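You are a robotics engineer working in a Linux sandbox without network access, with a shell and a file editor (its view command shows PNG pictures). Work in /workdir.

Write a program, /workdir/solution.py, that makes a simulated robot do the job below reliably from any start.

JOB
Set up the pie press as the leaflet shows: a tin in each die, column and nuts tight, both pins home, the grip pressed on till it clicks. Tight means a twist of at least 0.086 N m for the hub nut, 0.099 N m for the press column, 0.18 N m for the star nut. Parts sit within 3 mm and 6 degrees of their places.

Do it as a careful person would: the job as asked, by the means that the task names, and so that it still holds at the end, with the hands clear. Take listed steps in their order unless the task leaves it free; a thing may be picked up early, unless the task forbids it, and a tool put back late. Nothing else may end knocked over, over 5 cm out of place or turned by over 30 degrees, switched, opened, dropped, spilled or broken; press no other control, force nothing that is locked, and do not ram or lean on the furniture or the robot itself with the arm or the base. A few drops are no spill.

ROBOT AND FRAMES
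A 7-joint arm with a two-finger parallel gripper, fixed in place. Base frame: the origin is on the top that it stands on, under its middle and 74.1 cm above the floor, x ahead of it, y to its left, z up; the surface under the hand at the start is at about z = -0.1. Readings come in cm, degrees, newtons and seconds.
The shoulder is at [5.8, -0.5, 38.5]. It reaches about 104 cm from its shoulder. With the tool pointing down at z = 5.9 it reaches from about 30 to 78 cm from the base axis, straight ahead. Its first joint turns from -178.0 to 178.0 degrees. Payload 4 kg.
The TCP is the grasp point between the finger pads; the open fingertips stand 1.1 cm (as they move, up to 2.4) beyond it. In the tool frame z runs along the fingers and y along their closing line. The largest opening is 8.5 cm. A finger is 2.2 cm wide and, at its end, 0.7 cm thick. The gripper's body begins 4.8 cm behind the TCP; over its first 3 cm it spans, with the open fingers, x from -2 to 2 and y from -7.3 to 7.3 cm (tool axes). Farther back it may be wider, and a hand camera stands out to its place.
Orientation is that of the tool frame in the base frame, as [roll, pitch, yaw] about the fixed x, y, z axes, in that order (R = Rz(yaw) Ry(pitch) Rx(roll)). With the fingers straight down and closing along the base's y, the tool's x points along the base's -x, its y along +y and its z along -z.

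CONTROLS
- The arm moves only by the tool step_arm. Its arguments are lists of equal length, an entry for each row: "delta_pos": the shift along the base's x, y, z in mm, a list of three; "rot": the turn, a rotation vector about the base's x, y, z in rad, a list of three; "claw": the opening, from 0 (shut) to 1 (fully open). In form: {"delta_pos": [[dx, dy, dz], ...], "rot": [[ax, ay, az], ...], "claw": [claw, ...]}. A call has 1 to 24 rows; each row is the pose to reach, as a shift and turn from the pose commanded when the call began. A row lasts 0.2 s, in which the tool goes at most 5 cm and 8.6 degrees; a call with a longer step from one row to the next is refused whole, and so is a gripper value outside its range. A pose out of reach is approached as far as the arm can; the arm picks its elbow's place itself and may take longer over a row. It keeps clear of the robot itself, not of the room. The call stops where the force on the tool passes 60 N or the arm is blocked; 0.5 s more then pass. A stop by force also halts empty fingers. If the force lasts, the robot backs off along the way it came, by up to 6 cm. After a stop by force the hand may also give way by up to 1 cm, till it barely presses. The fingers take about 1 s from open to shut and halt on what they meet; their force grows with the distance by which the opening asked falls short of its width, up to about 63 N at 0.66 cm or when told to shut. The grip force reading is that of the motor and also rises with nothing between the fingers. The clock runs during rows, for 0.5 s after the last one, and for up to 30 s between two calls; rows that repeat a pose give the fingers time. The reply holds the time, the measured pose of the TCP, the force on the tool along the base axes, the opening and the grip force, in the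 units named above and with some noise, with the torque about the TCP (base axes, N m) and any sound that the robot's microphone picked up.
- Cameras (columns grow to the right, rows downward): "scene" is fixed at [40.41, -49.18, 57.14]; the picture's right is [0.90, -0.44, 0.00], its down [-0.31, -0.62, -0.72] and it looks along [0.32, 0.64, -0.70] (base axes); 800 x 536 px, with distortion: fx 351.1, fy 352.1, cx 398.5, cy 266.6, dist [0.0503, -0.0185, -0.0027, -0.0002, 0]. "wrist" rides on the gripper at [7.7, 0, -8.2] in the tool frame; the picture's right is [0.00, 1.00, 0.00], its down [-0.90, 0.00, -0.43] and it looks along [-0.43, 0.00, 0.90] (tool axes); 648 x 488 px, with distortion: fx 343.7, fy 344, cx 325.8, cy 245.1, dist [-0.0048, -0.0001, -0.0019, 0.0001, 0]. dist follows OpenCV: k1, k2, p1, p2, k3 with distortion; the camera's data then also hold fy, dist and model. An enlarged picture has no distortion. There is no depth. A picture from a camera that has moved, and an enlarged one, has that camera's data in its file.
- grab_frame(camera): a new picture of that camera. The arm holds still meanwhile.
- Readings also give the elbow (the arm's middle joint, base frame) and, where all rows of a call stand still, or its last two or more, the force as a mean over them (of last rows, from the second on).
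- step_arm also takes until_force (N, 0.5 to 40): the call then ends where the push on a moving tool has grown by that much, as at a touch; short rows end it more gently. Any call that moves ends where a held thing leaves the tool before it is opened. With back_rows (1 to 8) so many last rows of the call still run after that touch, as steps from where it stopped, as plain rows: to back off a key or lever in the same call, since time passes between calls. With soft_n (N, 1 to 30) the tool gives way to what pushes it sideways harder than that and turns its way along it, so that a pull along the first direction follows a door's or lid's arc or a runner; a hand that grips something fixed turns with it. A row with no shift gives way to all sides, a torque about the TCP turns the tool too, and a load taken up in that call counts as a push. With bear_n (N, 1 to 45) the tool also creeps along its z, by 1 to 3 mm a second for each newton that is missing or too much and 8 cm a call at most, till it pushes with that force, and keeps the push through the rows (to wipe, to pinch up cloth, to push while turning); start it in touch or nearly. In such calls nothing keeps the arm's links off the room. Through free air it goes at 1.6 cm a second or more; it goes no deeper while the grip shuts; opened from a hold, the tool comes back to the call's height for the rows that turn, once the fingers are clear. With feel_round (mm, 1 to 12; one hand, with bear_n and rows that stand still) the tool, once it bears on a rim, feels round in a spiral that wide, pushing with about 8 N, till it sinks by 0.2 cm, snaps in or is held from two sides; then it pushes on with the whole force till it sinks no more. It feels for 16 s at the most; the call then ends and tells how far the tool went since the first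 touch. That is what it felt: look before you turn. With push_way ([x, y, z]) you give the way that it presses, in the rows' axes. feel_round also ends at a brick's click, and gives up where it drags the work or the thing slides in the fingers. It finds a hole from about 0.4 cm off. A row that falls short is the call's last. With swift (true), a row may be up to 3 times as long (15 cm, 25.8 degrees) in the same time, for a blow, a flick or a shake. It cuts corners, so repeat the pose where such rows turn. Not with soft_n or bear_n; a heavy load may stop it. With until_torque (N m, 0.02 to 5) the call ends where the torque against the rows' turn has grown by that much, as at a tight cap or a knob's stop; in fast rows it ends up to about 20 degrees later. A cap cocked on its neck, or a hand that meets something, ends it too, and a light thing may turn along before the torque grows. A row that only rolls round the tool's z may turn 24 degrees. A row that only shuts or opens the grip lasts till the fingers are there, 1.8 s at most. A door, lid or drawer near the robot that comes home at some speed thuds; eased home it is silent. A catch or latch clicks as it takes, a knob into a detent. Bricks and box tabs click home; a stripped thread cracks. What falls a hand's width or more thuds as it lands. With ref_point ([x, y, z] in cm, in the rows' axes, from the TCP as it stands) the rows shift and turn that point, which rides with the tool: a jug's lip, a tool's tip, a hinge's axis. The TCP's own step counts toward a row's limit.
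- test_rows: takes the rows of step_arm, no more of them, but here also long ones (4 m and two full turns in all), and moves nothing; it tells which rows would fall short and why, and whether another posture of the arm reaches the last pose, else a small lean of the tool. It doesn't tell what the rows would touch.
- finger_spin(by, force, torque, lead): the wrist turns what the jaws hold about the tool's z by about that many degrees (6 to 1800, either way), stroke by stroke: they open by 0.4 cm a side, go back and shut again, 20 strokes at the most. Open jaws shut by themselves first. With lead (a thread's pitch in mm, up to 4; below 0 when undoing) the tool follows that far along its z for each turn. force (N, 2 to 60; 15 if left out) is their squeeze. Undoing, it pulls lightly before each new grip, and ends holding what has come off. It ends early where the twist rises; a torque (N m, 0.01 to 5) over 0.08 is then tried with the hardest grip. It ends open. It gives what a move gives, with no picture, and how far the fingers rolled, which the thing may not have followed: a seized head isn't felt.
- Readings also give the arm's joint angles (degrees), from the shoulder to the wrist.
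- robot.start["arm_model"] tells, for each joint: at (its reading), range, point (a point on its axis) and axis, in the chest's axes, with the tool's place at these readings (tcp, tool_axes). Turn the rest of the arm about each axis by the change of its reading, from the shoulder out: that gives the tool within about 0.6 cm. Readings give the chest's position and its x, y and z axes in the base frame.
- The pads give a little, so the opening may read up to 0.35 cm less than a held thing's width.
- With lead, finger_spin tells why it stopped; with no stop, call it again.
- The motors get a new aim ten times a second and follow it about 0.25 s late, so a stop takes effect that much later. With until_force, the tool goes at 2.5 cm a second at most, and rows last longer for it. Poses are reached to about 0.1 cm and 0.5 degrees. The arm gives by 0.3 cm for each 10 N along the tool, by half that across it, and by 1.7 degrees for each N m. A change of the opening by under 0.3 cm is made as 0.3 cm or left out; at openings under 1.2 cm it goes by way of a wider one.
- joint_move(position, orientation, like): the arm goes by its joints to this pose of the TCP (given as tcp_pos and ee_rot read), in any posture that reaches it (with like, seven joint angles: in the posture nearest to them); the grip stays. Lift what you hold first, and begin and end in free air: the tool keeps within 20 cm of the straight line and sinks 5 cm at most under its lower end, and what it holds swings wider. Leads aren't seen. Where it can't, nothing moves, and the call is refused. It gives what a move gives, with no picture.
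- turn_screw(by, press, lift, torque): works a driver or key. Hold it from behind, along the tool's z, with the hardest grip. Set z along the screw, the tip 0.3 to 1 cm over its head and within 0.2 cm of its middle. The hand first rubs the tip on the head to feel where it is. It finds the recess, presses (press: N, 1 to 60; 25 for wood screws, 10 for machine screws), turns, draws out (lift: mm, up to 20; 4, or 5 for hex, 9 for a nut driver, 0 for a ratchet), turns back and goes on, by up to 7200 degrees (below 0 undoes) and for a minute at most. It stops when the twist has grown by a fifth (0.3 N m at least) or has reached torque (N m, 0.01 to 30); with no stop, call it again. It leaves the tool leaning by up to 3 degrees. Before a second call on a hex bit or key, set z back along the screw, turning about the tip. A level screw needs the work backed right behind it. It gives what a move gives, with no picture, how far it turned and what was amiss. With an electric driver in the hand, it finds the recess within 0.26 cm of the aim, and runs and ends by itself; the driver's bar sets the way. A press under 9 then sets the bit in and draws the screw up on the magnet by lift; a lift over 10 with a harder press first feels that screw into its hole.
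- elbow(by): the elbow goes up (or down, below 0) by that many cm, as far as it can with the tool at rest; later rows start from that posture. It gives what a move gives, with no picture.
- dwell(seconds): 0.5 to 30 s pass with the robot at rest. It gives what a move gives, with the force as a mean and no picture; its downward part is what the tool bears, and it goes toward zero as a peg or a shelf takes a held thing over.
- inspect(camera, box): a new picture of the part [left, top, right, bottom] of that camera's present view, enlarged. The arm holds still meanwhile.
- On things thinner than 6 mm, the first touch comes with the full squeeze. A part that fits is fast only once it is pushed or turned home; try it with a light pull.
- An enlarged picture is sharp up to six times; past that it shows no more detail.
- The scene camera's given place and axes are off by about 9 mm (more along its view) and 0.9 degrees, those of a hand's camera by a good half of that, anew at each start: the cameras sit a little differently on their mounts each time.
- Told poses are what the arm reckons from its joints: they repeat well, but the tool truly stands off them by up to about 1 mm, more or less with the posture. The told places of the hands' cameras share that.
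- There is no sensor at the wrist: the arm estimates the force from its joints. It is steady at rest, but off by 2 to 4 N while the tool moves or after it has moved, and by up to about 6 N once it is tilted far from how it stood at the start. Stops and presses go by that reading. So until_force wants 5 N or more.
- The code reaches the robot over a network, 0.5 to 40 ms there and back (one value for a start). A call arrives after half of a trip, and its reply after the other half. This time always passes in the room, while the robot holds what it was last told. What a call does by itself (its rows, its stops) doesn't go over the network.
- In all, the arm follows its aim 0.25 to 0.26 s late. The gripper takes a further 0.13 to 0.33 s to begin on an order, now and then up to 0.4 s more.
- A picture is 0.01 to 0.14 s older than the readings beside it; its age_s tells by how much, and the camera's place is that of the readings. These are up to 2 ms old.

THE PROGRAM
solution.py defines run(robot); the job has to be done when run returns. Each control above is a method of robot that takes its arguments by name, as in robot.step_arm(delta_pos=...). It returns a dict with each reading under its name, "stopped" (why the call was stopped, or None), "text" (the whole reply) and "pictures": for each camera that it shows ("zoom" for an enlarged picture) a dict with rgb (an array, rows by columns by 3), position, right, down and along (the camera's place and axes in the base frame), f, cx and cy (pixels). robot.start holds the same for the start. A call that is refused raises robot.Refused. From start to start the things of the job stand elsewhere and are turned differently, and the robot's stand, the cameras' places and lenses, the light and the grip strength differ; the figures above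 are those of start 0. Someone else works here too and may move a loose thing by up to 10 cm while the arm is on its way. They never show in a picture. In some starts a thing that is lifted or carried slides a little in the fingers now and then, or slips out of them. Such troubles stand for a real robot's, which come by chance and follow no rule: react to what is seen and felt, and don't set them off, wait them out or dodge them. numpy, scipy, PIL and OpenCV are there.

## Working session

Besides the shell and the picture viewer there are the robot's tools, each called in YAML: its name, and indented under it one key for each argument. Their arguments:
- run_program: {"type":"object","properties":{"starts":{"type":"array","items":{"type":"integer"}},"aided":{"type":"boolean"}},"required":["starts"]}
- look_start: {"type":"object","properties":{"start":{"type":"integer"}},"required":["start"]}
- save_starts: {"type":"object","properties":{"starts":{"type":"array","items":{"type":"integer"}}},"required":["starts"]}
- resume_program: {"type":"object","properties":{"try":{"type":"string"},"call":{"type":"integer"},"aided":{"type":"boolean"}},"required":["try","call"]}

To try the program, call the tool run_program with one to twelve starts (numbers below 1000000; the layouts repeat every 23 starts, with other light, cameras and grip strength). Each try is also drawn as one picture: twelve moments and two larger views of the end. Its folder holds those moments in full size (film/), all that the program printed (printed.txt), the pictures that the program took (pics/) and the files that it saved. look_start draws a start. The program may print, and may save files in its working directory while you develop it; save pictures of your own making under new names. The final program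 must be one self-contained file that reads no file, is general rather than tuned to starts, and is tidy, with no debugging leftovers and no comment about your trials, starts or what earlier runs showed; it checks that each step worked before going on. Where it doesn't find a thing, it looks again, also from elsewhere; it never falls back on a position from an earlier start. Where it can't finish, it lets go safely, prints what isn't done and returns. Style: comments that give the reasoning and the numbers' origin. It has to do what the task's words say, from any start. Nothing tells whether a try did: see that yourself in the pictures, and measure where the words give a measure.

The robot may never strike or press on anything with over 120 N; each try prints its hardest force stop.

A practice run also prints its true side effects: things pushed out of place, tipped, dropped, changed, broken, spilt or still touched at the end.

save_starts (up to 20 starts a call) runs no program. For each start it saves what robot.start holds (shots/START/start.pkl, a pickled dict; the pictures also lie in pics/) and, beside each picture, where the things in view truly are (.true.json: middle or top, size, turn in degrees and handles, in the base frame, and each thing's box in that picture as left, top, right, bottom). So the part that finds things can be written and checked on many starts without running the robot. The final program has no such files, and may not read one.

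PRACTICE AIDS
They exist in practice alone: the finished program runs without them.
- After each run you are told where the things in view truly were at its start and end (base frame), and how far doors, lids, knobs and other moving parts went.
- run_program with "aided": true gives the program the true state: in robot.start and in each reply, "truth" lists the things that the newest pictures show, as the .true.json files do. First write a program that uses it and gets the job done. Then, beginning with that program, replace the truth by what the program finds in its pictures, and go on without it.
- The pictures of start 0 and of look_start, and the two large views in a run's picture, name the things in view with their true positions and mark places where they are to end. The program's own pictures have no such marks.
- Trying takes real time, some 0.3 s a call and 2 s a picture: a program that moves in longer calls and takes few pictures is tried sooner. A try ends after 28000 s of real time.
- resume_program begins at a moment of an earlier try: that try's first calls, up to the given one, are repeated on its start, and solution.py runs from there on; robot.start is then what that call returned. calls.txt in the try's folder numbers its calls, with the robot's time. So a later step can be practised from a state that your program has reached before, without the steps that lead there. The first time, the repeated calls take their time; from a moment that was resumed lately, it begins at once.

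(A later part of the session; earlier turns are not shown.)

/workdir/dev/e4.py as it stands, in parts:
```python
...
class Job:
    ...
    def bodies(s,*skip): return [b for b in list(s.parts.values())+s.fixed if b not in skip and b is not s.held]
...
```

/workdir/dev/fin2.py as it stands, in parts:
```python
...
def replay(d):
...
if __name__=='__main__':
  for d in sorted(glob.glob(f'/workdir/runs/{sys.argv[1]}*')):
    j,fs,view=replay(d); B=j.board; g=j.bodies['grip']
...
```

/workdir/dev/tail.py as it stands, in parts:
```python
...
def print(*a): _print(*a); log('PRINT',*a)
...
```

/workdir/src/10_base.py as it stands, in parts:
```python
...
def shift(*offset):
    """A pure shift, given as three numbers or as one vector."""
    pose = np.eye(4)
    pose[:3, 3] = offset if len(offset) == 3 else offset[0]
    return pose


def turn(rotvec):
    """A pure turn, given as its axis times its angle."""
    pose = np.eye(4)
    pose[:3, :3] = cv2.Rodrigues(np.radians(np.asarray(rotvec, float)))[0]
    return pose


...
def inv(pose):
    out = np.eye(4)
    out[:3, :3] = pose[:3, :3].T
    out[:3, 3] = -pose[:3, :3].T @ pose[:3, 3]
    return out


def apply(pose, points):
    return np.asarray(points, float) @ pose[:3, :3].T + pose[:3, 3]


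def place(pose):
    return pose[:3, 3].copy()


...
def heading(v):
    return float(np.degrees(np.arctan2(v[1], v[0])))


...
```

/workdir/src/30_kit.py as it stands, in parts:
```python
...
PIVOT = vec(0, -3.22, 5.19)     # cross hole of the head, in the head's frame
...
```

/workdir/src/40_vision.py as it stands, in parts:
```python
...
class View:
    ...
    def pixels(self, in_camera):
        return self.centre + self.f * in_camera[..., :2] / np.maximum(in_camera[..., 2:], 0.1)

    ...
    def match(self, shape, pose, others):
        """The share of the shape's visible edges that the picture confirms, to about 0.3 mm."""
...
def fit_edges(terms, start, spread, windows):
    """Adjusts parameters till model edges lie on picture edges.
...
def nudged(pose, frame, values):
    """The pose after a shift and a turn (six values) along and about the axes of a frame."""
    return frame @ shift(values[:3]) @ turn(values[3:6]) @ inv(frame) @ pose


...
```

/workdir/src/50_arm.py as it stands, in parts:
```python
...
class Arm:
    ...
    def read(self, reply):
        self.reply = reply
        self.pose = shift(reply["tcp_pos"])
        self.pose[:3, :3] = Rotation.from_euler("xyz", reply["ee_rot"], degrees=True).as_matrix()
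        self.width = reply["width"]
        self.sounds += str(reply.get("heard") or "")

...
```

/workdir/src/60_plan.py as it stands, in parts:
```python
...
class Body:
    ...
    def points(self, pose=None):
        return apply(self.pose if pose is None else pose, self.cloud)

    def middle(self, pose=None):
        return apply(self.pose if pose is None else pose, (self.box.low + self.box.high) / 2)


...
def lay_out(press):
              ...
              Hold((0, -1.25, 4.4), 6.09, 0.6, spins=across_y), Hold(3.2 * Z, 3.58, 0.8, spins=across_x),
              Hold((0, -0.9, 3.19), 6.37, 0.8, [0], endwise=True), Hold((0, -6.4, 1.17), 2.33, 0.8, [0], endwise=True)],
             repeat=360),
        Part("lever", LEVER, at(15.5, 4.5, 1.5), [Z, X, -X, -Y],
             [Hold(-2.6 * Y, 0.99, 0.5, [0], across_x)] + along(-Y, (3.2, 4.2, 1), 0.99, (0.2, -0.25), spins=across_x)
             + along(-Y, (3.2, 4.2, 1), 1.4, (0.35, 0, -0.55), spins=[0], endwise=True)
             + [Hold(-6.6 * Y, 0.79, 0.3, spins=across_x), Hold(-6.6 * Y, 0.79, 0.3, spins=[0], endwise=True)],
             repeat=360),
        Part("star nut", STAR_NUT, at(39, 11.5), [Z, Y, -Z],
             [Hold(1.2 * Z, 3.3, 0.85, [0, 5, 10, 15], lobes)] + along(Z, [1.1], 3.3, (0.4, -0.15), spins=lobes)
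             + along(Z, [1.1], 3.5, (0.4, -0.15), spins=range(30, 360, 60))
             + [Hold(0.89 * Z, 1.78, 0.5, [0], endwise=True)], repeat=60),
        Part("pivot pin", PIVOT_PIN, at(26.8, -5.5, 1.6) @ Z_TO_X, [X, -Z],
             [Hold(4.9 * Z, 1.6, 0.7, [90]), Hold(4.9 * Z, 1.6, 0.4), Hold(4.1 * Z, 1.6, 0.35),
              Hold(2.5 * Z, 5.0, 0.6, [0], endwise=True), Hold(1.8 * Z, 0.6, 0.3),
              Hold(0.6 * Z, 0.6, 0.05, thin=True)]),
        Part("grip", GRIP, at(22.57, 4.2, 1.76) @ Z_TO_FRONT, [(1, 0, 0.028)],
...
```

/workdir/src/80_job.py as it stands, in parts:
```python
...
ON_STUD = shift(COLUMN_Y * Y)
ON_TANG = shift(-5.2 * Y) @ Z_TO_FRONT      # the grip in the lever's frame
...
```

```bash
cd /workdir && cat src/30_kit.py && cat > dev/fin3.py <<'E'
# fin3.py RUN: pitch of grip, and 6-dof pose of head, from the late views
__n=__name__; __name__='x'; exec(open('/workdir/dev/fin2.py').read())
for d in sorted(glob.glob(f'/workdir/runs/{sys.argv[1]}*')):
    j,fs,view=replay(d); B=j.board; g,h,l=[j.bodies[n] for n in('grip','head','lever')]
    H=B@ON_STUD@shift(7*Z); L=H@shift(PIVOT)@turn(3*X); G=L@ON_TANG
    allv=[view(f,5) for f in fs[-12:]]
    out=[]
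    for b,nom,oth in((g,G,[]),(h,H,[(l.shape,L),(g.shape,G),(j.bodies['star nut'].shape,B@ON_STUD@shift(13.4*Z))])):
        def shown(v):
            p=v.pixels(apply(inv(v.pose),b.points(nom))); return ((p>0)&(p<v.size)).all(1).mean()
        vs=[v for v in allv if shown(v)>.5]; fr=shift(b.middle(nom))@turn(heading(B[:3,0])*Z)
        terms=[(v,b.shape,oth,lambda x,v=v:(v.pose,nudged(nom,fr,x))) for v in vs]
        x=fit_edges(terms,np.zeros(6),(.5,.5,.5,4,4,4),np.geomspace(.25,.02,7)); out.append((len(vs),x))
    print(d[-12:],'grip(from 3deg)',out[0][0],out[0][1][[0,1,2,3,5]],' head',out[1][0],out[1][1])
E
python3 dev/fin3.py 044; python3 dev/fin3.py 038
```

```text
# ---------------------------------------------------------------------------
# The kit. Sizes were measured by fitting these solids to enlarged pictures
# taken from several sides. The press frame has its origin at the spindle's
# foot on the base plate, y toward the column's stud and z up. Each part's own
# z is its axis and points up when the part stands as in the leaflet.
# ---------------------------------------------------------------------------

BOARD = -1.75           # top of the wooden board that the parts lie on
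BOARD_LOW, BOARD_HIGH = vec(-43.0, -17.5, BOARD - 1.5), vec(43.0, 16.0, BOARD)
SIDE_WALL, BACK_WALL = 72.0, 42.0       # the table stands in a corner; the arm's joints have room up to this x and y
COLUMN_Y = 11.8         # stud for the column
STATIONS = [5.4 * way for way in (Y, -X, -Y, X)]        # where the turntable carries the dies
BUSH = vec(4.95, -4.95, 0)      # hole in the plate for the index pin
PIVOT = vec(0, -3.22, 5.19)     # cross hole of the head, in the head's frame
Z_TO_X, Z_TO_FRONT = turn(90 * Y), turn(90 * X)

PLATE = [Block((-9.5, -9.5, -1.5), (9.5, 14.5, 0)), Loop(0.8, shift(BUSH)), Loop(0.365, shift(BUSH))]
SPINDLE = [Lathe([(0, 0), (0.6, 0), (0.6, 3.72), (0.45, 3.87), (0.39, 3.87), (0.39, 4.96), (0.3, 5.06),
                  (0, 5.06)], soft=(2, 4))]
STUD = [Lathe([(0, 0), (0.49, 0), (0.49, 1.31), (0.4, 1.42), (0, 1.42)], shift(0, COLUMN_Y, 0))]

# The leaflet is an A3 card that leans back by 30 degrees. Its origin is the middle of its foot.
LEAFLET = [Block((-21, 0, -0.3), (21, 29.7, 0), turn(60 * X))]
PRINT = [Block((left, low, 0), (right, high, 0), turn(60 * X)) for left, low, right, high in (
    (-20.2, 0.8, 20.2, 9.6), (-20.2, 18.4, 20.2, 27.2), (-12.1, 0.8, -4.05, 27.2), (4.05, 9.6, 12.1, 27.2),
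    (11.5, 1.1, 17.0, 8.1))]

COLUMN = [Lathe([(0, 0), (1.69, 0), (1.69, 0.79), (1.095, 0.79), (1.095, 13.1), (0.89, 13.31), (0.39, 13.31),
                 (0.39, 14.47), (0.3, 14.57), (0, 14.57)], soft=(4,))]
SLEEVE = [Lathe([(1.135, 0), (1.6, 0), (1.6, 6.16), (1.25, 6.2), (1.135, 6.08)])]
WASHER = [Lathe([(0.635, 0.05), (2.0, 0.05), (2.0, 0.25), (1.95, 0.3), (0.69, 0.3), (0.635, 0.25)], soft=(0, 3, 5))]
TURNTABLE = ([Bored([(0.62, 0), (8.5, 0), (8.5, 1.0), (1.48, 1.0), (1.48, 3.5), (0.62, 3.5)], STATIONS, 2.335)]
             + [Loop(2.335, shift(station + Z)) for station in STATIONS]
             + [Loop(0.33, turn(90 * k * Z) @ shift(BUSH + Z)) for k in range(4)])
HUB_NUT = [Lathe([(0.43, 0), (0.92, 0), (0.92, 0.63), (1.47, 0.63), (1.47, 1.72), (1.375, 1.8), (0.43, 1.8)])]
INDEX_PIN = [Lathe([(0, 0), (0.15, 0), (0.3, 0.2), (0.3, 2.4), (0.8, 2.4), (0.8, 4.05), (0.65, 4.2), (0, 4.2)],
                   soft=(2, 5))]
DIE = [Lathe([(0, 0), (2.18, 0), (2.3, 0.12), (2.3, 0.8), (2.87, 0.8), (2.87, 2.69), (2.37, 2.69),
              (1.83, 1.18), (0, 1.18)])]
TIN = [Lathe([(0, 0), (1.73, 0), (2.44, 2.08), (2.7, 2.08), (2.7, 2.16), (2.395, 2.16), (1.67, 0.08),
              (0, 0.08)], soft=(2, 3))]
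PUNCH = [Lathe([(0, 0), (1.45, 0), (2.155, 2.56), (0.6, 2.56), (0.6, 9.48), (0.48, 9.6), (0, 9.6)], soft=(4,))]
HEAD = ([Lathe([(1.13, 0), (1.79, 0), (1.79, 6.37), (1.28, 6.37), (1.13, 6.22)]),
         Lathe([(0.64, 0), (1.395, 0), (1.395, 2.33), (0.84, 2.33), (0.64, 2.16)], shift(0, -6.4, 0)),
         Block((-1.09, -1.42, 0), (1.09, -5.55, 2.33)), Block((-1.09, -1.42, 2.33), (1.09, -4.3, 4.42)),
         Block((-1.09, -1.42, 4.42), (1.09, -2.42, 6.05))]
        + [Block((side * 0.575, -2.42, 4.42), (side * 1.09, -4.3, 6.05)) for side in (-1, 1)]
        + [Loop(0.32, shift(PIVOT + side * 1.09 * X) @ Z_TO_X) for side in (-1, 1)])
STAR_NUT = [Lathe([(0.43, 0), (0.9, 0), (0.9, 0.24), (1.45, 0.48), (1.45, 0.72), (1.45, 0.96), (1.45, 1.2),
                   (1.45, 1.44), (1.45, 1.66), (1.36, 1.78), (0.43, 1.78)], soft=range(2, 10)),
            Loop(1.536, shift(1.78 * Z), 6, 0.173), Loop(1.625, shift(1.68 * Z), 6, 0.173),
            Loop(1.625, shift(0.61 * Z), 6, 0.173)]
# The lever's origin is its cross hole; it points along -y, as it does in the press.
LEVER = ([Block((-0.465, 0.7, -0.7), (0.465, -5.2, 0.7)),
          Lathe([(0, 5.2), (0.395, 5.2), (0.395, 7.48), (0.28, 7.6), (0, 7.6)], Z_TO_FRONT, soft=(2,))]
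         + [Loop(0.335, shift(side * 0.48 * X) @ Z_TO_X) for side in (-1, 1)])
# The pivot pin's origin is its tip, the grip's is its mouth.
PIVOT_PIN = [Lathe([(0, 0), (0.145, 0), (0.3, 0.2), (0.3, 3.2), (0.8, 3.2), (0.8, 4.85), (0.645, 5.0), (0, 5.0)],
                   soft=(2, 5))]
GRIP = [Lathe([(0.41, 0), (1.05, 0), (1.05, 2.59), (1.285, 8.16), (0.895, 8.9), (0, 8.9), (0, 2.59),
               (0.41, 2.59)], soft=(3, 7))]


# ---------------------------------------------------------------------------
# The hand, as boxes in the tool frame.
# ---------------------------------------------------------------------------

FULL_OPENING = 8.5


def fingertip(opening):
    """How far the fingertips stand beyond the TCP. They swing on 5.75 cm links, which gives
    the stated 1.1 cm when open and 2.4 cm when nearly shut."""
    return np.sqrt(5.75 ** 2 - (opening / 2 - 0.57) ** 2) - 3.3


def hand_shape(opening):
    half, tip = opening / 2, fingertip(opening)
    boxes = [((-2.0, -7.3, -10.0), (2.0, 7.3, -4.8)),       # body with the finger links
             ((-3.8, -2.7, -15.0), (3.8, 2.7, -8.5)),       # round housing, as two boxes
             ((-2.7, -3.8, -15.0), (2.7, 3.8, -8.5)),
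             ((-4.6, -3.3, -35.0), (4.6, 3.3, -14.0)),      # wrist, likewise
             ((-3.3, -4.6, -35.0), (3.3, 4.6, -14.0)),
             ((-5.3, -1.6, -11.5), (-3.0, 1.6, -7.9)),      # block opposite the camera
             ((3.0, -2.4, -14.0), (10.6, 2.4, -7.2)),       # hand camera on its bracket
             ((3.0, -4.6, -19.0), (8.5, 4.6, -13.0))]       # housing on the wrist
    for side in (-1, 1):
        boxes += [((-1.1, side * half, tip - 3.8), (1.1, side * (half + 0.75), tip)),
                  ((-1.1, side * half, tip - 3.8), (1.1, side * (half + 1.3), tip - 1.2)),
                  ((-1.95, side * (half + 0.15), -4.8), (1.95, side * (half + 1.4), tip - 3.8)),
                  ((-1.4, side * (half + 1.4), -4.8), (1.4, side * (half + 3.15), tip - 3.8))]
    return [Block(low, high, sharp=False) for low, high in boxes]
044_start182 grip(from 3deg) 5 [-0.03 -0.06  0.3  -4.98 -0.16]  head 3 [-0.01  0.03 -0.02  0.68 -0.12 -0.34]
044_start183 grip(from 3deg) 5 [ 0.05 -0.11  0.04 -1.11  0.06]  head 4 [ 0.05  0.01 -0.09 -0.24  0.01 -0.17]
044_start184 grip(from 3deg) 5 [ 0.06 -0.09  0.16 -2.63  0.21]  head 3 [ 0.03  0.03 -0.1   0.24 -0.2   0.02]
044_start185 grip(from 3deg) 5 [-0.1  -0.03  0.13 -1.13 -0.24]  head 4 [ 0.    0.02  0.02 -0.17  0.35 -0.27]
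044_start186 grip(from 3deg) 5 [ 0.03 -0.01 -0.04 -0.32 -0.06]  head 3 [ 0.03  0.06  0.   -0.16 -0.1  -0.6 ]
044_start187 grip(from 3deg) 5 [-0.04  0.02 -0.2   0.32 -0.57]  head 3 [ 0.03  0.01 -0.09  0.5  -0.17  0.04]
044_start188 grip(from 3deg) 3 [-0.07 -0.01 -0.15  1.88 -0.15]  head 3 [-0.03  0.02  0.11 -0.81  0.57 -0.33]
044_start189 grip(from 3deg) 5 [ 0.01 -0.11  0.05 -0.34 -0.11]  head 3 [ 0.01 -0.04 -0.12  0.38 -0.2  -0.35]
044_start190 grip(from 3deg) 5 [-0.05 -0.08  0.05 -0.88 -0.36]  head 3 [ 0.03 -0.01 -0.1   0.41 -0.31  0.21]
044_start191 grip(from 3deg) 5 [ 0.05  0.04 -0.18  0.91 -0.24]  head 3 [-0.01  0.02  0.09 -1.18 -0.02 -0.13]
044_start192 grip(from 3deg) 5 [-0.01 -0.11  0.29 -2.6   0.02]  head 3 [-0.02 -0.03 -0.01  0.49 -0.21 -0.48]
044_start193 grip(from 3deg) 5 [-0.03 -0.02 -0.04  0.3   0.04]  head 3 [ 0.01  0.02 -0.06 -0.55  0.03  0.65]
038_start160 grip(from 3deg) 1 [ 0.01 -0.07  0.03  0.16  0.37]  head 0 [0. 0. 0. 0. 0. 0.]
038_start161 grip(from 3deg) 5 [-0.03 -0.08 -0.03  0.25  0.01]  head 2 [ 0.    0.02 -0.14  0.11 -0.17 -0.15]
038_start162 grip(from 3deg) 5 [-0.1  -0.01  0.   -0.21 -0.55]  head 2 [-0.01  0.01 -0.06  0.36  0.37 -0.12]
038_start163 grip(from 3deg) 5 [-0.06 -0.12  0.3  -4.69 -0.9 ]  head 2 [-0.01 -0.05 -0.05 -0.45 -0.17 -0.3 ]
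038_start164 grip(from 3deg) 5 [-0.06 -0.    0.19 -3.32 -0.46]  head 2 [ 0.05  0.03 -0.12  0.34  0.17 -0.22]
038_start165 grip(from 3deg) 5 [-0.14 -0.06  0.12 -0.77 -0.37]  head 2 [-0.02  0.03 -0.19  0.08  0.02 -0.2 ]
038_start166 grip(from 3deg) 5 [-0.01 -0.11  0.37 -5.33 -0.01]  head 2 [ 0.03 -0.01 -0.13  0.11  0.24 -0.09]
038_start167 grip(from 3deg) 5 [ 0.03 -0.08  0.08 -1.31  0.22]  head 2 [-0.    0.02 -0.06  0.54 -0.29 -0.11]
038_start168 grip(from 3deg) 5 [ 0.01 -0.06  0.26 -3.86 -0.26]  head 2 [ 0.08  0.03 -0.04  0.4   0.2   0.1 ]
038_start169 grip(from 3deg) 5 [-0.08 -0.07  0.3  -5.01 -0.58]  head 2 [ 0.01  0.04 -0.15  0.06  0.18  0.  ]
038_start170 grip(from 3deg) 5 [-0.09 -0.11  0.42 -4.25 -0.36]  head 2 [-0.04  0.03 -0.08  0.49 -0.07 -0.43]
038_start171 grip(from 3deg) 5 [ 0.06 -0.05 -0.05 -0.27 -0.26]  head 2 [-0.01  0.02 -0.13  0.13 -0.32 -0.23]
```

```bash
cd /workdir && cat > dev/fin4.py <<'E'
# fin4.py RUN..: head's height and pitch in every picture that shows it fitted
__name__='x'; exec(open('/workdir/dev/fin2.py').read())
for a in sys.argv[1:]:
  for d in sorted(glob.glob(f'/workdir/runs/{a}*')):
    j,fs,view=replay(d); B=j.board; h=j.bodies['head']; H=B@ON_STUD@shift(7*Z)
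    print(d[-12:])
    for f in fs[-85:]:
        v=view(f,5); q=apply(inv(v.pose),h.points(H)); p=v.pixels(q)
        if q[:,2].min()<3 or q[:,2].mean()>40 or ((p>0)&(p<v.size)).all(1).mean()<.7: continue
        x=fit_edges([(v,h.shape,[],lambda x:(v.pose,nudged(H,H,x)))],np.zeros(6),(.04,.04,.3,1,.5,4),np.geomspace(.25,.02,7))
        m=v.match(h.shape,nudged(H,H,x),[])
        if m>.3: print('  ',f[-13:-10],'cam',apply(inv(H),place(v.pose)).round(0),'x',x,'pivot dz %.2f'%(apply(nudged(H,H,x),PIVOT)-apply(H,PIVOT))[2],'m %.2f'%m)
E
python3 dev/fin4.py 044_start188 044_start191 044_start192 044_start190
```

```text
044_start188
   528 cam [  0. -11.  14.] x [-0.07  0.01  0.07 -0.49  0.09  0.19] pivot dz 0.10 m 0.55
   532 cam [  0. -11.  19.] x [-0.03 -0.01  0.06  0.44  0.05 -0.07] pivot dz 0.03 m 0.69
   538 cam [ 17. -15.  35.] x [-0.05  0.01  0.05  0.08 -0.08  0.12] pivot dz 0.04 m 0.73
   542 cam [  0. -12.  25.] x [-0.05  0.01  0.04  0.36  0.05 -0.06] pivot dz 0.02 m 0.72
   552 cam [  0. -14.  19.] x [ 0.1   0.02  0.08  0.54 -0.6  -1.25] pivot dz 0.05 m 0.33
   555 cam [  0. -14.  15.] x [ 0.1   0.02 -0.07 -0.73 -0.94 -1.28] pivot dz -0.03 m 0.31
   559 cam [  0. -14.  20.] x [-0.06  0.06 -0.26 -1.32 -0.02  0.11] pivot dz -0.19 m 0.51
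   565 cam [ 17. -15.  35.] x [-0.06 -0.01  0.11  0.39 -0.05  0.06] pivot dz 0.08 m 0.68
   590 cam [-2.  8. 23.] x [-0.03  0.04  0.08  0.78 -0.15  0.6 ] pivot dz 0.03 m 0.41
   597 cam [ 17. -15.  35.] x [-0.02  0.01  0.06  0.38 -0.1   1.07] pivot dz 0.04 m 0.62
   610 cam [ 0. -7. 14.] x [-0.01 -0.01 -0.01  0.15 -0.41  0.6 ] pivot dz -0.02 m 0.40
   613 cam [-5. -7. 15.] x [-0.03  0.03  0.1   0.14 -0.48 -1.66] pivot dz 0.09 m 0.50
   616 cam [-5. -9. 19.] x [-0.04  0.04  0.08  0.72  0.18 -0.9 ] pivot dz 0.04 m 0.46
   617 cam [-5. -9. 19.] x [-0.04  0.03  0.08  0.73  0.21 -0.82] pivot dz 0.03 m 0.45
   624 cam [ 17. -15.  35.] x [-0.04  0.03  0.1   0.56  0.05 -0.5 ] pivot dz 0.07 m 0.54
   628 cam [  0. -12.  25.] x [ 0.    0.03 -0.06  0.4  -0.04 -0.85] pivot dz -0.08 m 0.50
   629 cam [  0. -12.  25.] x [-0.    0.04 -0.03  0.51  0.15 -0.78] pivot dz -0.05 m 0.56
   650 cam [  0. -12.  25.] x [-0.04 -0.01  0.02 -0.54  0.26 -0.45] pivot dz 0.05 m 0.46
   651 cam [  0. -12.  25.] x [-0.06  0.03  0.24  0.62  0.7  -0.46] pivot dz 0.20 m 0.48
   655 cam [  0. -12.  25.] x [-0.02 -0.   -0.03 -0.9   0.29 -0.43] pivot dz 0.02 m 0.46
   680 cam [ 17. -15.  35.] x [-0.05  0.01  0.09 -0.68  0.08 -0.59] pivot dz 0.13 m 0.54
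   702 cam [ 17. -15.  35.] x [-0.06  0.01  0.1  -0.72  0.1  -0.53] pivot dz 0.14 m 0.53
   712 cam [  0. -12.  25.] x [-0.03 -0.01  0.05 -0.45  0.44 -0.36] pivot dz 0.07 m 0.47
   713 cam [  0. -12.  25.] x [-0.03 -0.01  0.19 -0.26  0.63 -0.46] pivot dz 0.21 m 0.51
   718 cam [  0. -12.  25.] x [-0.03 -0.01  0.01 -0.6   0.35 -0.41] pivot dz 0.05 m 0.46
044_start191
   464 cam [ -0. -10.  14.] x [-0.05  0.03  0.09  0.34  0.02  0.16] pivot dz 0.08 m 0.63
   467 cam [ -0. -10.  19.] x [-0.01 -0.02 -0.04 -0.91 -0.05 -0.05] pivot dz 0.01 m 0.71
   477 cam [ -0. -11.  25.] x [-0.   -0.02  0.02  0.02 -0.13  0.04] pivot dz 0.02 m 0.76
   487 cam [ -0. -13.  20.] x [ 0.01  0.02 -0.09 -0.91  0.52 -0.42] pivot dz -0.04 m 0.35
   490 cam [ -0. -13.  16.] x [-0.06  0.   -0.13 -1.22  1.16  0.42] pivot dz -0.06 m 0.34
   494 cam [ -0. -13.  21.] x [ 0.12  0.01  0.05  0.3   0.05 -1.25] pivot dz 0.03 m 0.50
   533 cam [-2.  7. 23.] x [ 0.06  0.07  0.14  0.72 -0.26  0.07] pivot dz 0.10 m 0.46
   554 cam [ 1. -7. 15.] x [ 0.03 -0.01 -0.16 -0.32 -0.2  -0.03] pivot dz -0.14 m 0.46
   557 cam [-4. -6. 15.] x [ 0.    0.06  0.02  0.57 -0.54 -1.8 ] pivot dz -0.01 m 0.52
   560 cam [-5. -8. 20.] x [ 0.01  0.05  0.08  0.51  0.02 -1.81] pivot dz 0.05 m 0.49
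   561 cam [-5. -8. 20.] x [ 0.01  0.04  0.07  0.43  0.07 -1.78] pivot dz 0.04 m 0.47
   572 cam [ -1. -11.  25.] x [ 0.02  0.04  0.02  0.51 -0.41 -1.6 ] pivot dz -0.01 m 0.49
   581 cam [ -1. -11.  25.] x [ 0.03  0.05 -0.09  0.14 -0.33  0.07] pivot dz -0.10 m 0.48
   582 cam [ -1. -11.  25.] x [ 0.02  0.05  0.05  0.49 -0.38  0.19] pivot dz 0.03 m 0.57
   602 cam [ -0. -11.  25.] x [-0.   -0.04 -0.01 -1.06  0.15 -0.2 ] pivot dz 0.05 m 0.49
   603 cam [ -0. -11.  25.] x [-0.   -0.04  0.1  -0.87 -0.04 -0.11] pivot dz 0.15 m 0.56
   607 cam [ -0. -11.  25.] x [ 0.01 -0.03 -0.02 -1.2   0.06 -0.24] pivot dz 0.04 m 0.50
044_start192
   462 cam [  0. -11.  14.] x [-0.02 -0.05  0.1  -0.57 -0.12  0.  ] pivot dz 0.14 m 0.61
   466 cam [  0. -11.  20.] x [-0.05 -0.03  0.08  0.5   0.07 -0.07] pivot dz 0.05 m 0.72
   472 cam [ 16. -18.  35.] x [-0.06 -0.    0.08  0.25  0.06 -0.06] pivot dz 0.06 m 0.76
   476 cam [  0. -12.  25.] x [-0.03 -0.02  0.07  0.4   0.11 -0.03] pivot dz 0.05 m 0.76
   486 cam [  0. -14.  19.] x [-0.01 -0.04  0.05  0.45 -0.51 -0.2 ] pivot dz 0.03 m 0.32
   489 cam [ -0. -14.  15.] x [-0.02 -0.   -0.15 -1.31 -0.02 -0.33] pivot dz -0.08 m 0.36
   493 cam [  0. -14.  20.] x [ 0.09 -0.01  0.02  0.2  -0.58 -1.05] pivot dz 0.01 m 0.54
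   499 cam [ 16. -18.  35.] x [-0.03 -0.    0.08  0.3   0.01 -0.02] pivot dz 0.06 m 0.67
   532 cam [-3.  7. 23.] x [ 0.    0.09  0.08  0.74 -0.    0.36] pivot dz 0.04 m 0.48
   540 cam [ 16. -18.  35.] x [-0.02  0.02  0.04  0.57  0.05  0.47] pivot dz 0.01 m 0.62
   553 cam [ 1. -7. 14.] x [-0.02 -0.02 -0.11 -0.28  0.35  0.25] pivot dz -0.10 m 0.41
   556 cam [-5. -7. 14.] x [-0.01  0.05  0.08  0.72 -0.32 -1.52] pivot dz 0.04 m 0.51
   559 cam [-5. -9. 19.] x [ 0.01  0.04  0.11  0.79 -0.07 -1.7 ] pivot dz 0.06 m 0.47
   560 cam [-5. -9. 19.] x [-0.    0.03  0.11  0.77 -0.04 -1.71] pivot dz 0.07 m 0.44
   567 cam [ 16. -18.  35.] x [-0.02  0.02  0.07  0.64 -0.13 -1.39] pivot dz 0.03 m 0.53
   571 cam [ -0. -12.  25.] x [ 0.01  0.02  0.04  0.68 -0.15 -1.59] pivot dz -0.00 m 0.51
   580 cam [ -0. -11.  25.] x [ 0.02  0.03  0.01  0.57 -0.13 -0.39] pivot dz -0.02 m 0.51
   581 cam [ -0. -11.  25.] x [ 0.02  0.03  0.11  0.82 -0.31 -0.33] pivot dz 0.07 m 0.57
   601 cam [  0. -12.  25.] x [ 0.01  0.01  0.08  0.85 -0.1  -0.45] pivot dz 0.03 m 0.48
   602 cam [  0. -12.  25.] x [ 0.02 -0.01  0.07  0.55 -0.24 -0.43] pivot dz 0.04 m 0.54
   606 cam [  0. -12.  25.] x [ 0.02  0.01  0.04  0.74 -0.13 -0.46] pivot dz -0.00 m 0.49
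044_start190
   498 cam [ -0. -11.  14.] x [-0.06 -0.07  0.01 -0.59  0.29  0.31] pivot dz 0.04 m 0.62
   502 cam [ -0. -11.  20.] x [-0.   -0.05  0.01  0.14 -0.03 -0.13] pivot dz 0.01 m 0.73
   508 cam [ 14. -16.  36.] x [-0.02 -0.   -0.06 -0.2  -0.07 -0.15] pivot dz -0.05 m 0.72
   512 cam [ -0. -11.  25.] x [-0.   -0.04 -0.02 -0.32  0.07 -0.07] pivot dz -0.00 m 0.74
   522 cam [ -0. -14.  20.] x [-0.05 -0.04  0.08  0.03 -0.34  0.4 ] pivot dz 0.08 m 0.30
   525 cam [ -0. -14.  15.] x [ 0.02 -0.03 -0.09 -0.4   1.22 -0.48] pivot dz -0.07 m 0.35
   529 cam [ -0. -14.  21.] x [ 0.04 -0.03 -0.03 -0.06 -0.14 -0.38] pivot dz -0.02 m 0.57
   535 cam [ 14. -16.  36.] x [-0.01  0.01 -0.08 -0.17 -0.16 -0.03] pivot dz -0.07 m 0.66
   568 cam [-3.  7. 23.] x [ 0.01  0.05  0.04  0.89 -0.13  2.48] pivot dz -0.01 m 0.46
   575 cam [ 14. -16.  36.] x [ 0.01  0.04  0.01  0.48 -0.08  2.51] pivot dz -0.02 m 0.59
   587 cam [ 1. -6. 15.] x [-0.01 -0.    0.05  0.52  0.08  1.98] pivot dz 0.02 m 0.34
   590 cam [-5. -7. 15.] x [ 0.    0.04  0.05  0.81 -0.28  0.3 ] pivot dz 0.01 m 0.51
   593 cam [-5. -8. 20.] x [ 0.01  0.04  0.09  0.76 -0.13 -0.58] pivot dz 0.05 m 0.47
   594 cam [-5. -8. 20.] x [ 0.    0.03  0.08  0.67 -0.09 -0.59] pivot dz 0.04 m 0.47
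   601 cam [ 14. -16.  36.] x [ 0.    0.04  0.01  0.57 -0.24 -0.38] pivot dz -0.03 m 0.50
   605 cam [ -0. -11.  25.] x [ 0.04  0.01 -0.    0.82 -0.19 -0.43] pivot dz -0.05 m 0.53
   606 cam [ -0. -11.  25.] x [ 0.04  0.02  0.07  0.92 -0.19 -0.43] pivot dz 0.01 m 0.58
   627 cam [ -0. -11.  25.] x [ 0.04  0.02 -0.08  0.5  -0.23  0.23] pivot dz -0.11 m 0.48
   628 cam [ -0. -11.  25.] x [ 0.03  0.01 -0.02  0.58 -0.38  0.31] pivot dz -0.05 m 0.53
   632 cam [ -0. -11.  25.] x [ 0.03  0.02 -0.05  0.62 -0.22  0.26] pivot dz -0.09 m 0.48
```

```bash
cd /workdir && cat dev/tail.py dev/b.sh dev/ed.py; sed -n '/^class Arm/,/^class Eye/p' src/50_arm.py; sed -n 596,612p runs/044_start188/calls.txt; tail -24 runs/044_start191/calls.txt
```

```text
# ======================= development tail (not part of the final program) =======================
import copy,pickle,time,functools,os,traceback
np.set_printoptions(precision=2,suppress=True,linewidth=250)
log=functools.partial(print,file=open('log.txt','w',buffering=1))
J=[None]; NP=[0]; T0=time.time(); DEPTH=[0]
def six(P): return np.r_[place(P),turn_between(np.eye(4),P)]
def name_of(shape): return next((k.lower() for k,v in globals().items() if v is shape and k.isupper()),'?')
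def dump(view,tag,items,extra={}):
    NP[0]+=1; im=np.uint8(view.image)
    for (sh,P,oth),col in zip(items,[(255,0,255),(0,255,0),(0,255,255)]*9):
        p,n,w=view.outline(sh,P,oth,8)
        for q in view.pixels(apply(inv(view.pose)@P,p)): cv2.circle(im,(int(q[0]*8),int(q[1]*8)),9,col,-1,cv2.LINE_AA,3)
    v=copy.copy(view); v.image=cv2.imencode('.jpg',np.uint8(v.image),[cv2.IMWRITE_JPEG_QUALITY,97,cv2.IMWRITE_JPEG_SAMPLING_FACTOR,cv2.IMWRITE_JPEG_SAMPLING_FACTOR_444])[1]; v.smooth=v.maps=None; v.hand=(J[0].arm.width,v.hand[1])
    tag=f'{NP[0]:03d}_{tag.replace(" ","")}'
    pickle.dump((v.__dict__,[P for _,P,_ in items],dict(state(),truth=J[0].arm.robot.truth,**extra)),open(f'v{tag}.pkl','wb')); cv2.imwrite(f'o{tag}.jpg',im[...,::-1],[cv2.IMWRITE_JPEG_QUALITY,80])
    return NP[0]
def state():
    j=J[0]
    return dict(board=j.board,mount=j.eye.mount,on_tool=j.eye.on_tool,poses={n:b.pose for n,b in j.bodies.items()},fixed=list(j.fixed_to_press),held=j.held and j.held.name,grasp=j.grasp,tool=j.arm.pose,plate_seen=j.plate_seen,marks={n:(b.lost_at,b.seat) for n,b in j.bodies.items() if isinstance(b,Part)})
def truth(part,pose):
    j=J[0]; c=part.middle(pose); key=part.name.rstrip(' 1234')
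    t=[t for t in j.arm.robot.truth if t['name'].endswith(key)]
    if not t: return ''
    t=min(t,key=lambda t:norm(t['centre']-c)); return f"T{(t['centre']-c)@j.board[:3,:3]} tilt {t['tilt']} yaw {t['yaw']}"
SKIP=('t','force','width','grasp_force','mean force','torque','text','truth','pictures','tcp_pos','ee_rot','elbow','chest position','chest axes','joint angles',"joints allow a turn about the tool's z of",'arm_model','stops so far','hardest press of base, trunk or arm so far')
class Spy:
    def __init__(s,robot):
        s.r=robot; s.start=robot.start; s.Refused=robot.Refused; s.last={}; s.n=FIRST; s.truth=[]; s.note(robot.start,'start',{})
    def note(s,r,name,k):
        odd={k:(v[:130] if isinstance(v,str) else v) for k,v in r.items() if v is not None and k not in SKIP and not k.startswith('stopped in') and 'times; it has' not in k}
        if 'until_force' in k and 'changed' in str(r['stopped']): odd.pop('stopped')
        if odd or name in('joint_move','elbow'): log('  !call',s.n,name,odd,r.get('joint angles'),r.get('elbow'))
        if r.get('pictures'): s.truth=r.get('truth',[])
        j=J[0]
        for t in r.get('truth',[]) if r.get('pictures') else []:
            old=s.last.setdefault(t['name'],[]); c=vec(*t['centre'])
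            if j and j.bodies and old and min(norm(c-o) for o in old)>.4 and min(norm(c-(b.middle(j.arm.pose@j.grasp) if b is j.held else b.middle())) for b in j.bodies.values() if t['name'].endswith(b.name.rstrip(' 1234')) or b.name=='plate')>.4:
                log('  !moved',s.n,t['name'],apply(inv(j.board),c),t['tilt'],t['yaw'])
            old.append(c)
    def __getattr__(s,name):
        def f(**k):
            try: r=getattr(s.r,name)(**k)
            except s.Refused as e: log('NOTE refused',name,e); raise
            s.n+=1; s.note(r,name,k); return r
        return f
def wrap_method(cls,name):
    def deco(g):
        f=getattr(cls,name); setattr(cls,name,lambda s,*a,**k:g(lambda:f(s,*a,**k),s,*a,**k))
    return deco
LOC=[]; _locate=locate
def locate(view,shape,pose,others,frame,leeway):
    P,q=_locate(view,shape,pose,others,frame,leeway); LOC.append((view,shape,P,others,q,six(inv(frame)@P@inv(pose)@frame))); del LOC[:-12]; return P,q
@wrap_method(Bench,'measure')
def _(f,s,part,pose,frame,likely,*a,**k):
    del LOC[:]; P=f(); tag='h' if part is s.held else 's'
    n=dump(LOC[0][0],tag+part.name,[l[1:4] for l in LOC]+[(part.shape,pose,LOC[0][3])]*(P is None))
    wide=P is None or P is not LOC[0][2]
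    log(f' {tag}{n}',part.name,[round(l[4],2) for l in LOC],LOC[0][5],*(['WIDE' if P is not None else 'NONE',next((l for l in LOC if l[2] is P),LOC[-1])[5]] if wide else []),truth(part,pose if P is None else P)); return P
@wrap_method(Bench,'survey')
def _(f,s):
    f(); log('survey',[round(l[4],2) for l in LOC],six(s.board),six(s.eye.mount))
def rel(s,part,P): return f"{apply(inv(s.board),part.middle(P))} ax{P[:3,2]@s.board[:3,:3]}"
@wrap_method(Bench,'changed_spots')
def _(f,s):
    h=f(); v=VIEW[0]; n=dump(v,'scene',[([Loop(1.5,np.eye(4))],shift(p),[]) for p in h]); pickle.dump((np.uint8(s.before.image),np.uint8(v.image)),open(f'pair{n}.pkl','wb'))
    log(f' HINTS{n}',*[f'{apply(inv(s.board),p).round()}{c:.2f}' for p,c in zip(h,v.change_at(h,s.before) if len(h) else [])]); return h
@wrap_method(Arm,'unwind_above')
def _(f,s,pose,sw):
    log('NOTE unwind',sw,np.int32(s.reply['joint angles'])); return f()
@wrap_method(Arm,'wipe')
def _(f,s,way,force):
    a=s.pose; f0=s.reply['force']; f(); log(' wipe',way@J[0].board[:3,:3],'lean',round(norm(lean_and_twist(a)[0])),'went',(place(s.pose)-place(a))@J[0].board[:3,:3],f0,s.reply['force'])
@wrap_method(Bench,'visit')
def _(f,s,part):
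    log(' visit',part.name); return f()
@wrap_method(Bench,'search')
def _(f,s,part,*a):
    if part.lost_at is None: return
    log('SEARCH',part.name,'call',s.arm.robot.n,'lost',rel(s,part,part.lost_at)); f(); log(' FOUND',part.name,rel(s,part,part.pose),truth(part,part.pose))
REF=[]
@wrap_method(Bench,'refine')
def _(f,s,part,views,*a):
    P,q=f(); REF.append((views[-1],P,q)); return P,q
@wrap_method(Bench,'candidates')
def _(f,s,part,view,spot,**k):
    del REF[:]; t=time.process_time(); g=f(); n=dump(view,'g'+part.name,[(part.shape,P,[]) for P in g[:2]],dict(spot=spot,**k))
    log(f'  g{n}',apply(inv(s.board),spot),np.sort([r[2] for r in REF])[::-1][:4],*([rel(s,part,g[0]),truth(part,g[0])] if g else []),'cpu',round(time.process_time()-t)); return g
@wrap_method(Bench,'cross_check')
def _(f,s,part,*a):
    del REF[:]; P=f(); v,Q,q=REF[-1]; log(f"  x{dump(v,'x'+part.name,[(part.shape,Q,[])])}",round(q,2),truth(part,Q),'' if norm(turn_between(P[0],Q))<1e-6 else 'snapped'); return P
@wrap_method(Bench,'withdraw')
def _(f,s):
    old=s.plate_seen; f(); l=LOC[-1]
    if old is not None: log(' plate',round(l[4],2),six(inv(old)@l[2])[[0,1,5]],'' if old is s.plate_seen else f"NOTE shifted {dump(l[0],'plate',[l[1:4]])}")
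    name=s.fixed_to_press[-1]; save(name if name not in SAVED else f'c{s.arm.robot.n+1}'); SAVED.add(name)
    if name==UNTIL: raise Enough()
SAVED=set()
@wrap_method(Fitter,'take')
def _(f,s,part,tr):
    l,t=lean_and_twist(part.pose@tr.tool); log('take',part.name,'hold',part.holds.index(tr.hold),'lean',round(norm(l)),'twist',round(t),'cost',round(float(tr.cost),1),'load',round(shoulder_load(part.pose@tr.tool,part.mass),2),'call',s.arm.robot.n); return f()
@wrap_method(Fitter,'drag_out')
def _(f,s,part):
    log('NOTE drag',part.name,rel(s,part,part.pose),'call',s.arm.robot.n); return f()
@wrap_method(Assembly,'sight_head')
def _(f,s):
    f(); log('  head at',six(inv(s.press)@s.bodies['head'].pose),'board yaw',round(heading(s.press[:3,0]),1))
@wrap_method(Fitter,'move_over')
def _(f,s,part,tr):
    log('NOTE move over',part.name,rel(s,part,part.pose),'->',rel(s,part,tr.end)); return f()
@wrap_method(Fitter,'lift')
def _(f,s):
    r=s.arm.reply; log(' gripped',r['width'],r['grasp_force'],r['force'],np.int32(r['joint angles'])); f()
@wrap_method(Fitter,'push')
def _(f,s,goal,*a):
    f0=vec(*s.arm.reply['force']); out=f(); r=s.arm.reply; log(' push',*a,apply(inv(goal),place(s.arm.pose@s.grasp)),'STOP' if r['stopped'] else '','dF',(r['force']-f0)@goal[:3,:3],r['width'],r['grasp_force'],'call',s.arm.robot.n); return out
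VIEW=[None]
@wrap_method(Eye,'picture')
def _(f,s,*a):
    VIEW[0]=f(); return VIEW[0]
@wrap_method(Assembly,'offer')
def _(f,s,goal,depth,guides):
    g=f(); d=g@inv(goal); n=dump(VIEW[0],'f'+s.held.name,[(b.shape,d@b.pose,s.screens(b,place(g))) for b in map(s.bodies.get,guides)]) if guides else ''
    log(f' offer{n}',apply(inv(goal),place(g)),np.int32(s.arm.reply['joint angles'])); return g
@wrap_method(Fitter,'let_go')
def _(f,s):
    log('LET GO call',s.arm.robot.n); return f()
class Enough(BaseException): pass
def save(tag):
    j=J[0]; j.arm.follow([j.arm.aim]); tag=tag.replace(' ','')
    log('=== state',tag,'call',j.arm.robot.n,'t',j.arm.reply['t'],'real',round(time.time()-T0))
    pickle.dump((state(),{c:dict(p,rgb=p['rgb'].shape) for c,p in j.arm.robot.start['pictures'].items()}),open(f'state_{tag}.pkl','wb'))
def restore(j,st):
    j.board,j.eye.mount,j.eye.on_tool,j.fixed_to_press=st['board'],st['mount'],st['on_tool'],list(st['fixed']); j.bodies=lay_out(j.board)
    for n,p in st['poses'].items():
        if n in j.bodies: j.bodies[n].pose=p
    if 'leaflet' in st['poses']: j.bodies['leaflet']=Body('leaflet',LEAFLET,st['poses']['leaflet'])
    j.plate_seen=st.get('plate_seen')
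    for n,m in st.get('marks',{}).items(): j.bodies[n].lost_at,j.bodies[n].seat=m
_print=print
def print(*a): _print(*a); log('PRINT',*a)
_run=run; _init=Bench.__init__
def __init(s,robot): _init(s,robot); J[0]=s
Bench.__init__=__init
def run(robot):
    robot=Spy(robot)
    if RESUME:
        st,pics=pickle.load(open(RESUME,'rb')); robot.start['pictures']={c:dict(p,rgb=np.zeros(p['rgb'],np.uint8)) for c,p in pics.items()}
        Bench.survey=lambda s:(restore(s,st),globals().get('prepare',lambda j:0)(s))
    else:
        sv=Bench.survey; Bench.survey=lambda s:(sv(s),save('survey'),globals().get('prepare',lambda j:0)(s))
    try: _run(robot)
    except Enough: pass
    except Exception: log(traceback.format_exc()); _print('CRASH',traceback.format_exc()[-150:])
    log('END real',round(time.time()-T0))
#!/bin/bash
# b.sh [UNTIL] [RUN STATE] ; env X=extra python file.  Builds solution.py with the dev tail; prints the call to resume from.
cd /workdir; R=None; F=0
if [ -n "$2" ]; then d=$(ls -d runs/$2*|head -1); R="'/workdir/$d/state_$3.pkl'"; F=$(grep "=== state $3 " $d/log.txt | awk '{print $5}'); echo resume $d call $F; grep "=== state $3 " $d/log.txt; awk -v f=$F '$1>=f-1&&$1<=f+1' $d/calls.txt; fi
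(cat src/*.py dev/tail.py; echo "RESUME=$R; FIRST=$F; UNTIL='${1:-end}'"; [ -n "$X" ] && cat $X) > solution.py
python3 -m py_compile solution.py
def sub(path,*pairs):
    path='/workdir/'+path; s=open(path).read()
    for old,new in zip(pairs[::2],pairs[1::2]):
        assert s.count(old)==1,(s.count(old),old); s=s.replace(old,new)
    open(path,'w').write(s)
def cut(path,a,b,new):
    path='/workdir/'+path; s=open(path).read(); i=s.index(a); k=s.index(b,i) if b else len(s); open(path,'w').write(s[:i]+new+s[k:])
class Arm:
    """Moves the tool to absolute poses and keeps the latest readings. Rows count from the pose last
    commanded, which the robot does not tell; `aim` is this program's reckoning of it."""

    def __init__(self, robot):
        self.robot, self.sounds = robot, ""
        self.read(robot.start)
        self.aim, self.samples = self.pose, 1
        self.claw = min(1.0, self.width / FULL_OPENING)

    def read(self, reply):
        self.reply = reply
        self.pose = shift(reply["tcp_pos"])
        self.pose[:3, :3] = Rotation.from_euler("xyz", reply["ee_rot"], degrees=True).as_matrix()
        self.width = reply["width"]
        self.sounds += str(reply.get("heard") or "")

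    def call(self, control, **arguments):
        """Runs a control that leaves the tool at a pose of its own choosing."""
        try:
            self.read(getattr(self.robot, control)(**arguments))
        except self.robot.Refused as refusal:
            raise Trouble(f"{control} was refused ({refusal})") from refusal
        self.aim, self.samples = self.pose, 1
        return self.reply

    def follow(self, poses, watch=None, **options):
        """Goes through the poses, a row each. Returns why it stopped, or None. A `watch` runs before
        each call and tells how many rows may go by till the next."""
        while poses:
            count = watch() if watch else 24
            rows, poses = poses[:count], poses[count:]
            self.read(self.robot.step_arm(
                delta_pos=[(10 * (place(row) - place(self.aim))).tolist() for row in rows],
                rot=[np.radians(turn_between(self.aim, row)).tolist() for row in rows],
                claw=[self.claw] * len(rows), **options))
            self.aim = rows[-1]
            # After a stop, or short of a pose out of reach, the robot goes on from where it stands.
            if self.reply["stopped"] or "out of reach" in self.reply["text"]:
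                self.aim, self.samples = self.pose, 0
                return self.reply["stopped"] or "out of reach"
        return None

    def move(self, *goals, pace=4.0, **options):
        """Goes through the goals in straight lines, `pace` cm a row."""
        poses, start = [], self.aim
        for goal in goals:
            poses += between(start, goal, pace, min(7.0, 2 * pace))
            start = goal
        return self.follow(poses, **options)

    def slide(self, offset, **options):
        return self.move(shift(offset) @ self.aim, **options)

    def glide(self, *goals, **options):
        """A move that comes to rest in free air, which takes three more rows. There the tool lands
        within 1 mm of the commanded pose, so the mean of such landings corrects the reckoning."""
        stopped = self.move(*goals, *[goals[-1]] * 3, **options)
        miss, twist = place(self.pose) - place(self.aim), turn_between(self.aim, self.pose)
        self.samples = min(self.samples + 1, 6) if norm(miss) < 0.16 and norm(twist) < 0.7 else 1
        self.aim = shift(miss / self.samples) @ turn_about(place(self.aim), twist / self.samples) @ self.aim
        return stopped

    def wipe(self, offset, force):
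        """Slides while it bears down with a force, at whatever height that takes."""
        self.slide(offset, pace=0.15, bear_n=force, push_way=[0, 0, -1])
        self.aim, self.samples = self.pose, 0

    def wait(self):
        self.follow([self.aim] * 4)

    def open_to(self, opening):
        self.claw = float(np.clip(opening / FULL_OPENING, 0, 1))
        self.follow([self.aim])

    def take_posture(self, pose, joints):
        """Goes straight up to a pose's height, then by the joints to that pose, with angles near those
        given. The robot's search for a way does not succeed every time."""
        angles = Rotation.from_matrix(pose[:3, :3]).as_euler("xyz", degrees=True)
        for higher in range(6):
            self.slide(max(0, pose[2, 3] + higher - self.aim[2, 3]) * Z)
            with suppress(Trouble):
                self.call("joint_move", position=place(pose).tolist(), orientation=angles.tolist(),
                          like=joints.tolist())
                return
        raise Trouble("the arm finds no way to another posture")

    def rest(self):
        """Rows let elbow and wrist drift toward their stops; this brings them back."""
        self.take_posture(REST, postures(REST, SWIVEL)[0])

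    def unwind_above(self, pose, swivel):
        """Goes to above a pose, clear of the press, in the posture that leaves joints 5 and 7 most room there."""
        way = abs(postures(pose, swivel)[:, 4::2]).max(1).argmin()
        above = shift(max(0, 30 - pose[2, 3]) * Z) @ pose
        self.take_posture(above, postures(above, swivel)[way])

    def is_wound_up(self):
        return abs(vec(*self.reply["joint angles"])[4::2]).max() > 167

    def swing_elbow_out(self):
        """With the elbow out to the side, the joint along the upper arm bears part of a far load."""
        pose = self.aim
        self.unwind_above(pose, 60)
        self.glide(pose)
        self.call("elbow", by=SHOULDER[2] - self.reply["elbow"][2])
        self.glide(pose)


class Eye:
596 1449.6 s inspect
597 1450.5 s inspect
598 1452.1 s step_arm
599 1454.6 s step_arm
600 1454.6 s inspect
601 1457.6 s step_arm
602 1458.7 s step_arm
603 1460.7 s step_arm
604 1462.0 s step_arm
605 1464.2 s step_arm
606 1464.2 s inspect
607 1465.1 s inspect
608 1465.4 s inspect
609 1466.3 s step_arm
610 1467.6 s step_arm
611 1467.7 s inspect
612 1468.6 s inspect
558 1366.2 s step_arm
559 1366.2 s inspect
560 1367.0 s inspect
561 1367.3 s inspect
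562 1368.2 s step_arm
563 1369.5 s step_arm
564 1369.6 s inspect
565 1370.5 s inspect
566 1375.2 s step_arm
567 1375.2 s inspect
568 1381.5 s step_arm
569 1382.4 s step_arm
570 1382.5 s inspect
571 1388.4 s step_arm
572 1388.4 s inspect
573 1391.9 s step_arm
574 1392.0 s inspect
575 1396.3 s step_arm
576 1396.3 s inspect
577 1402.1 s step_arm
578 1403.2 s step_arm
579 1403.2 s inspect
580 1405.0 s step_arm
581 1415.3 s joint_move
```

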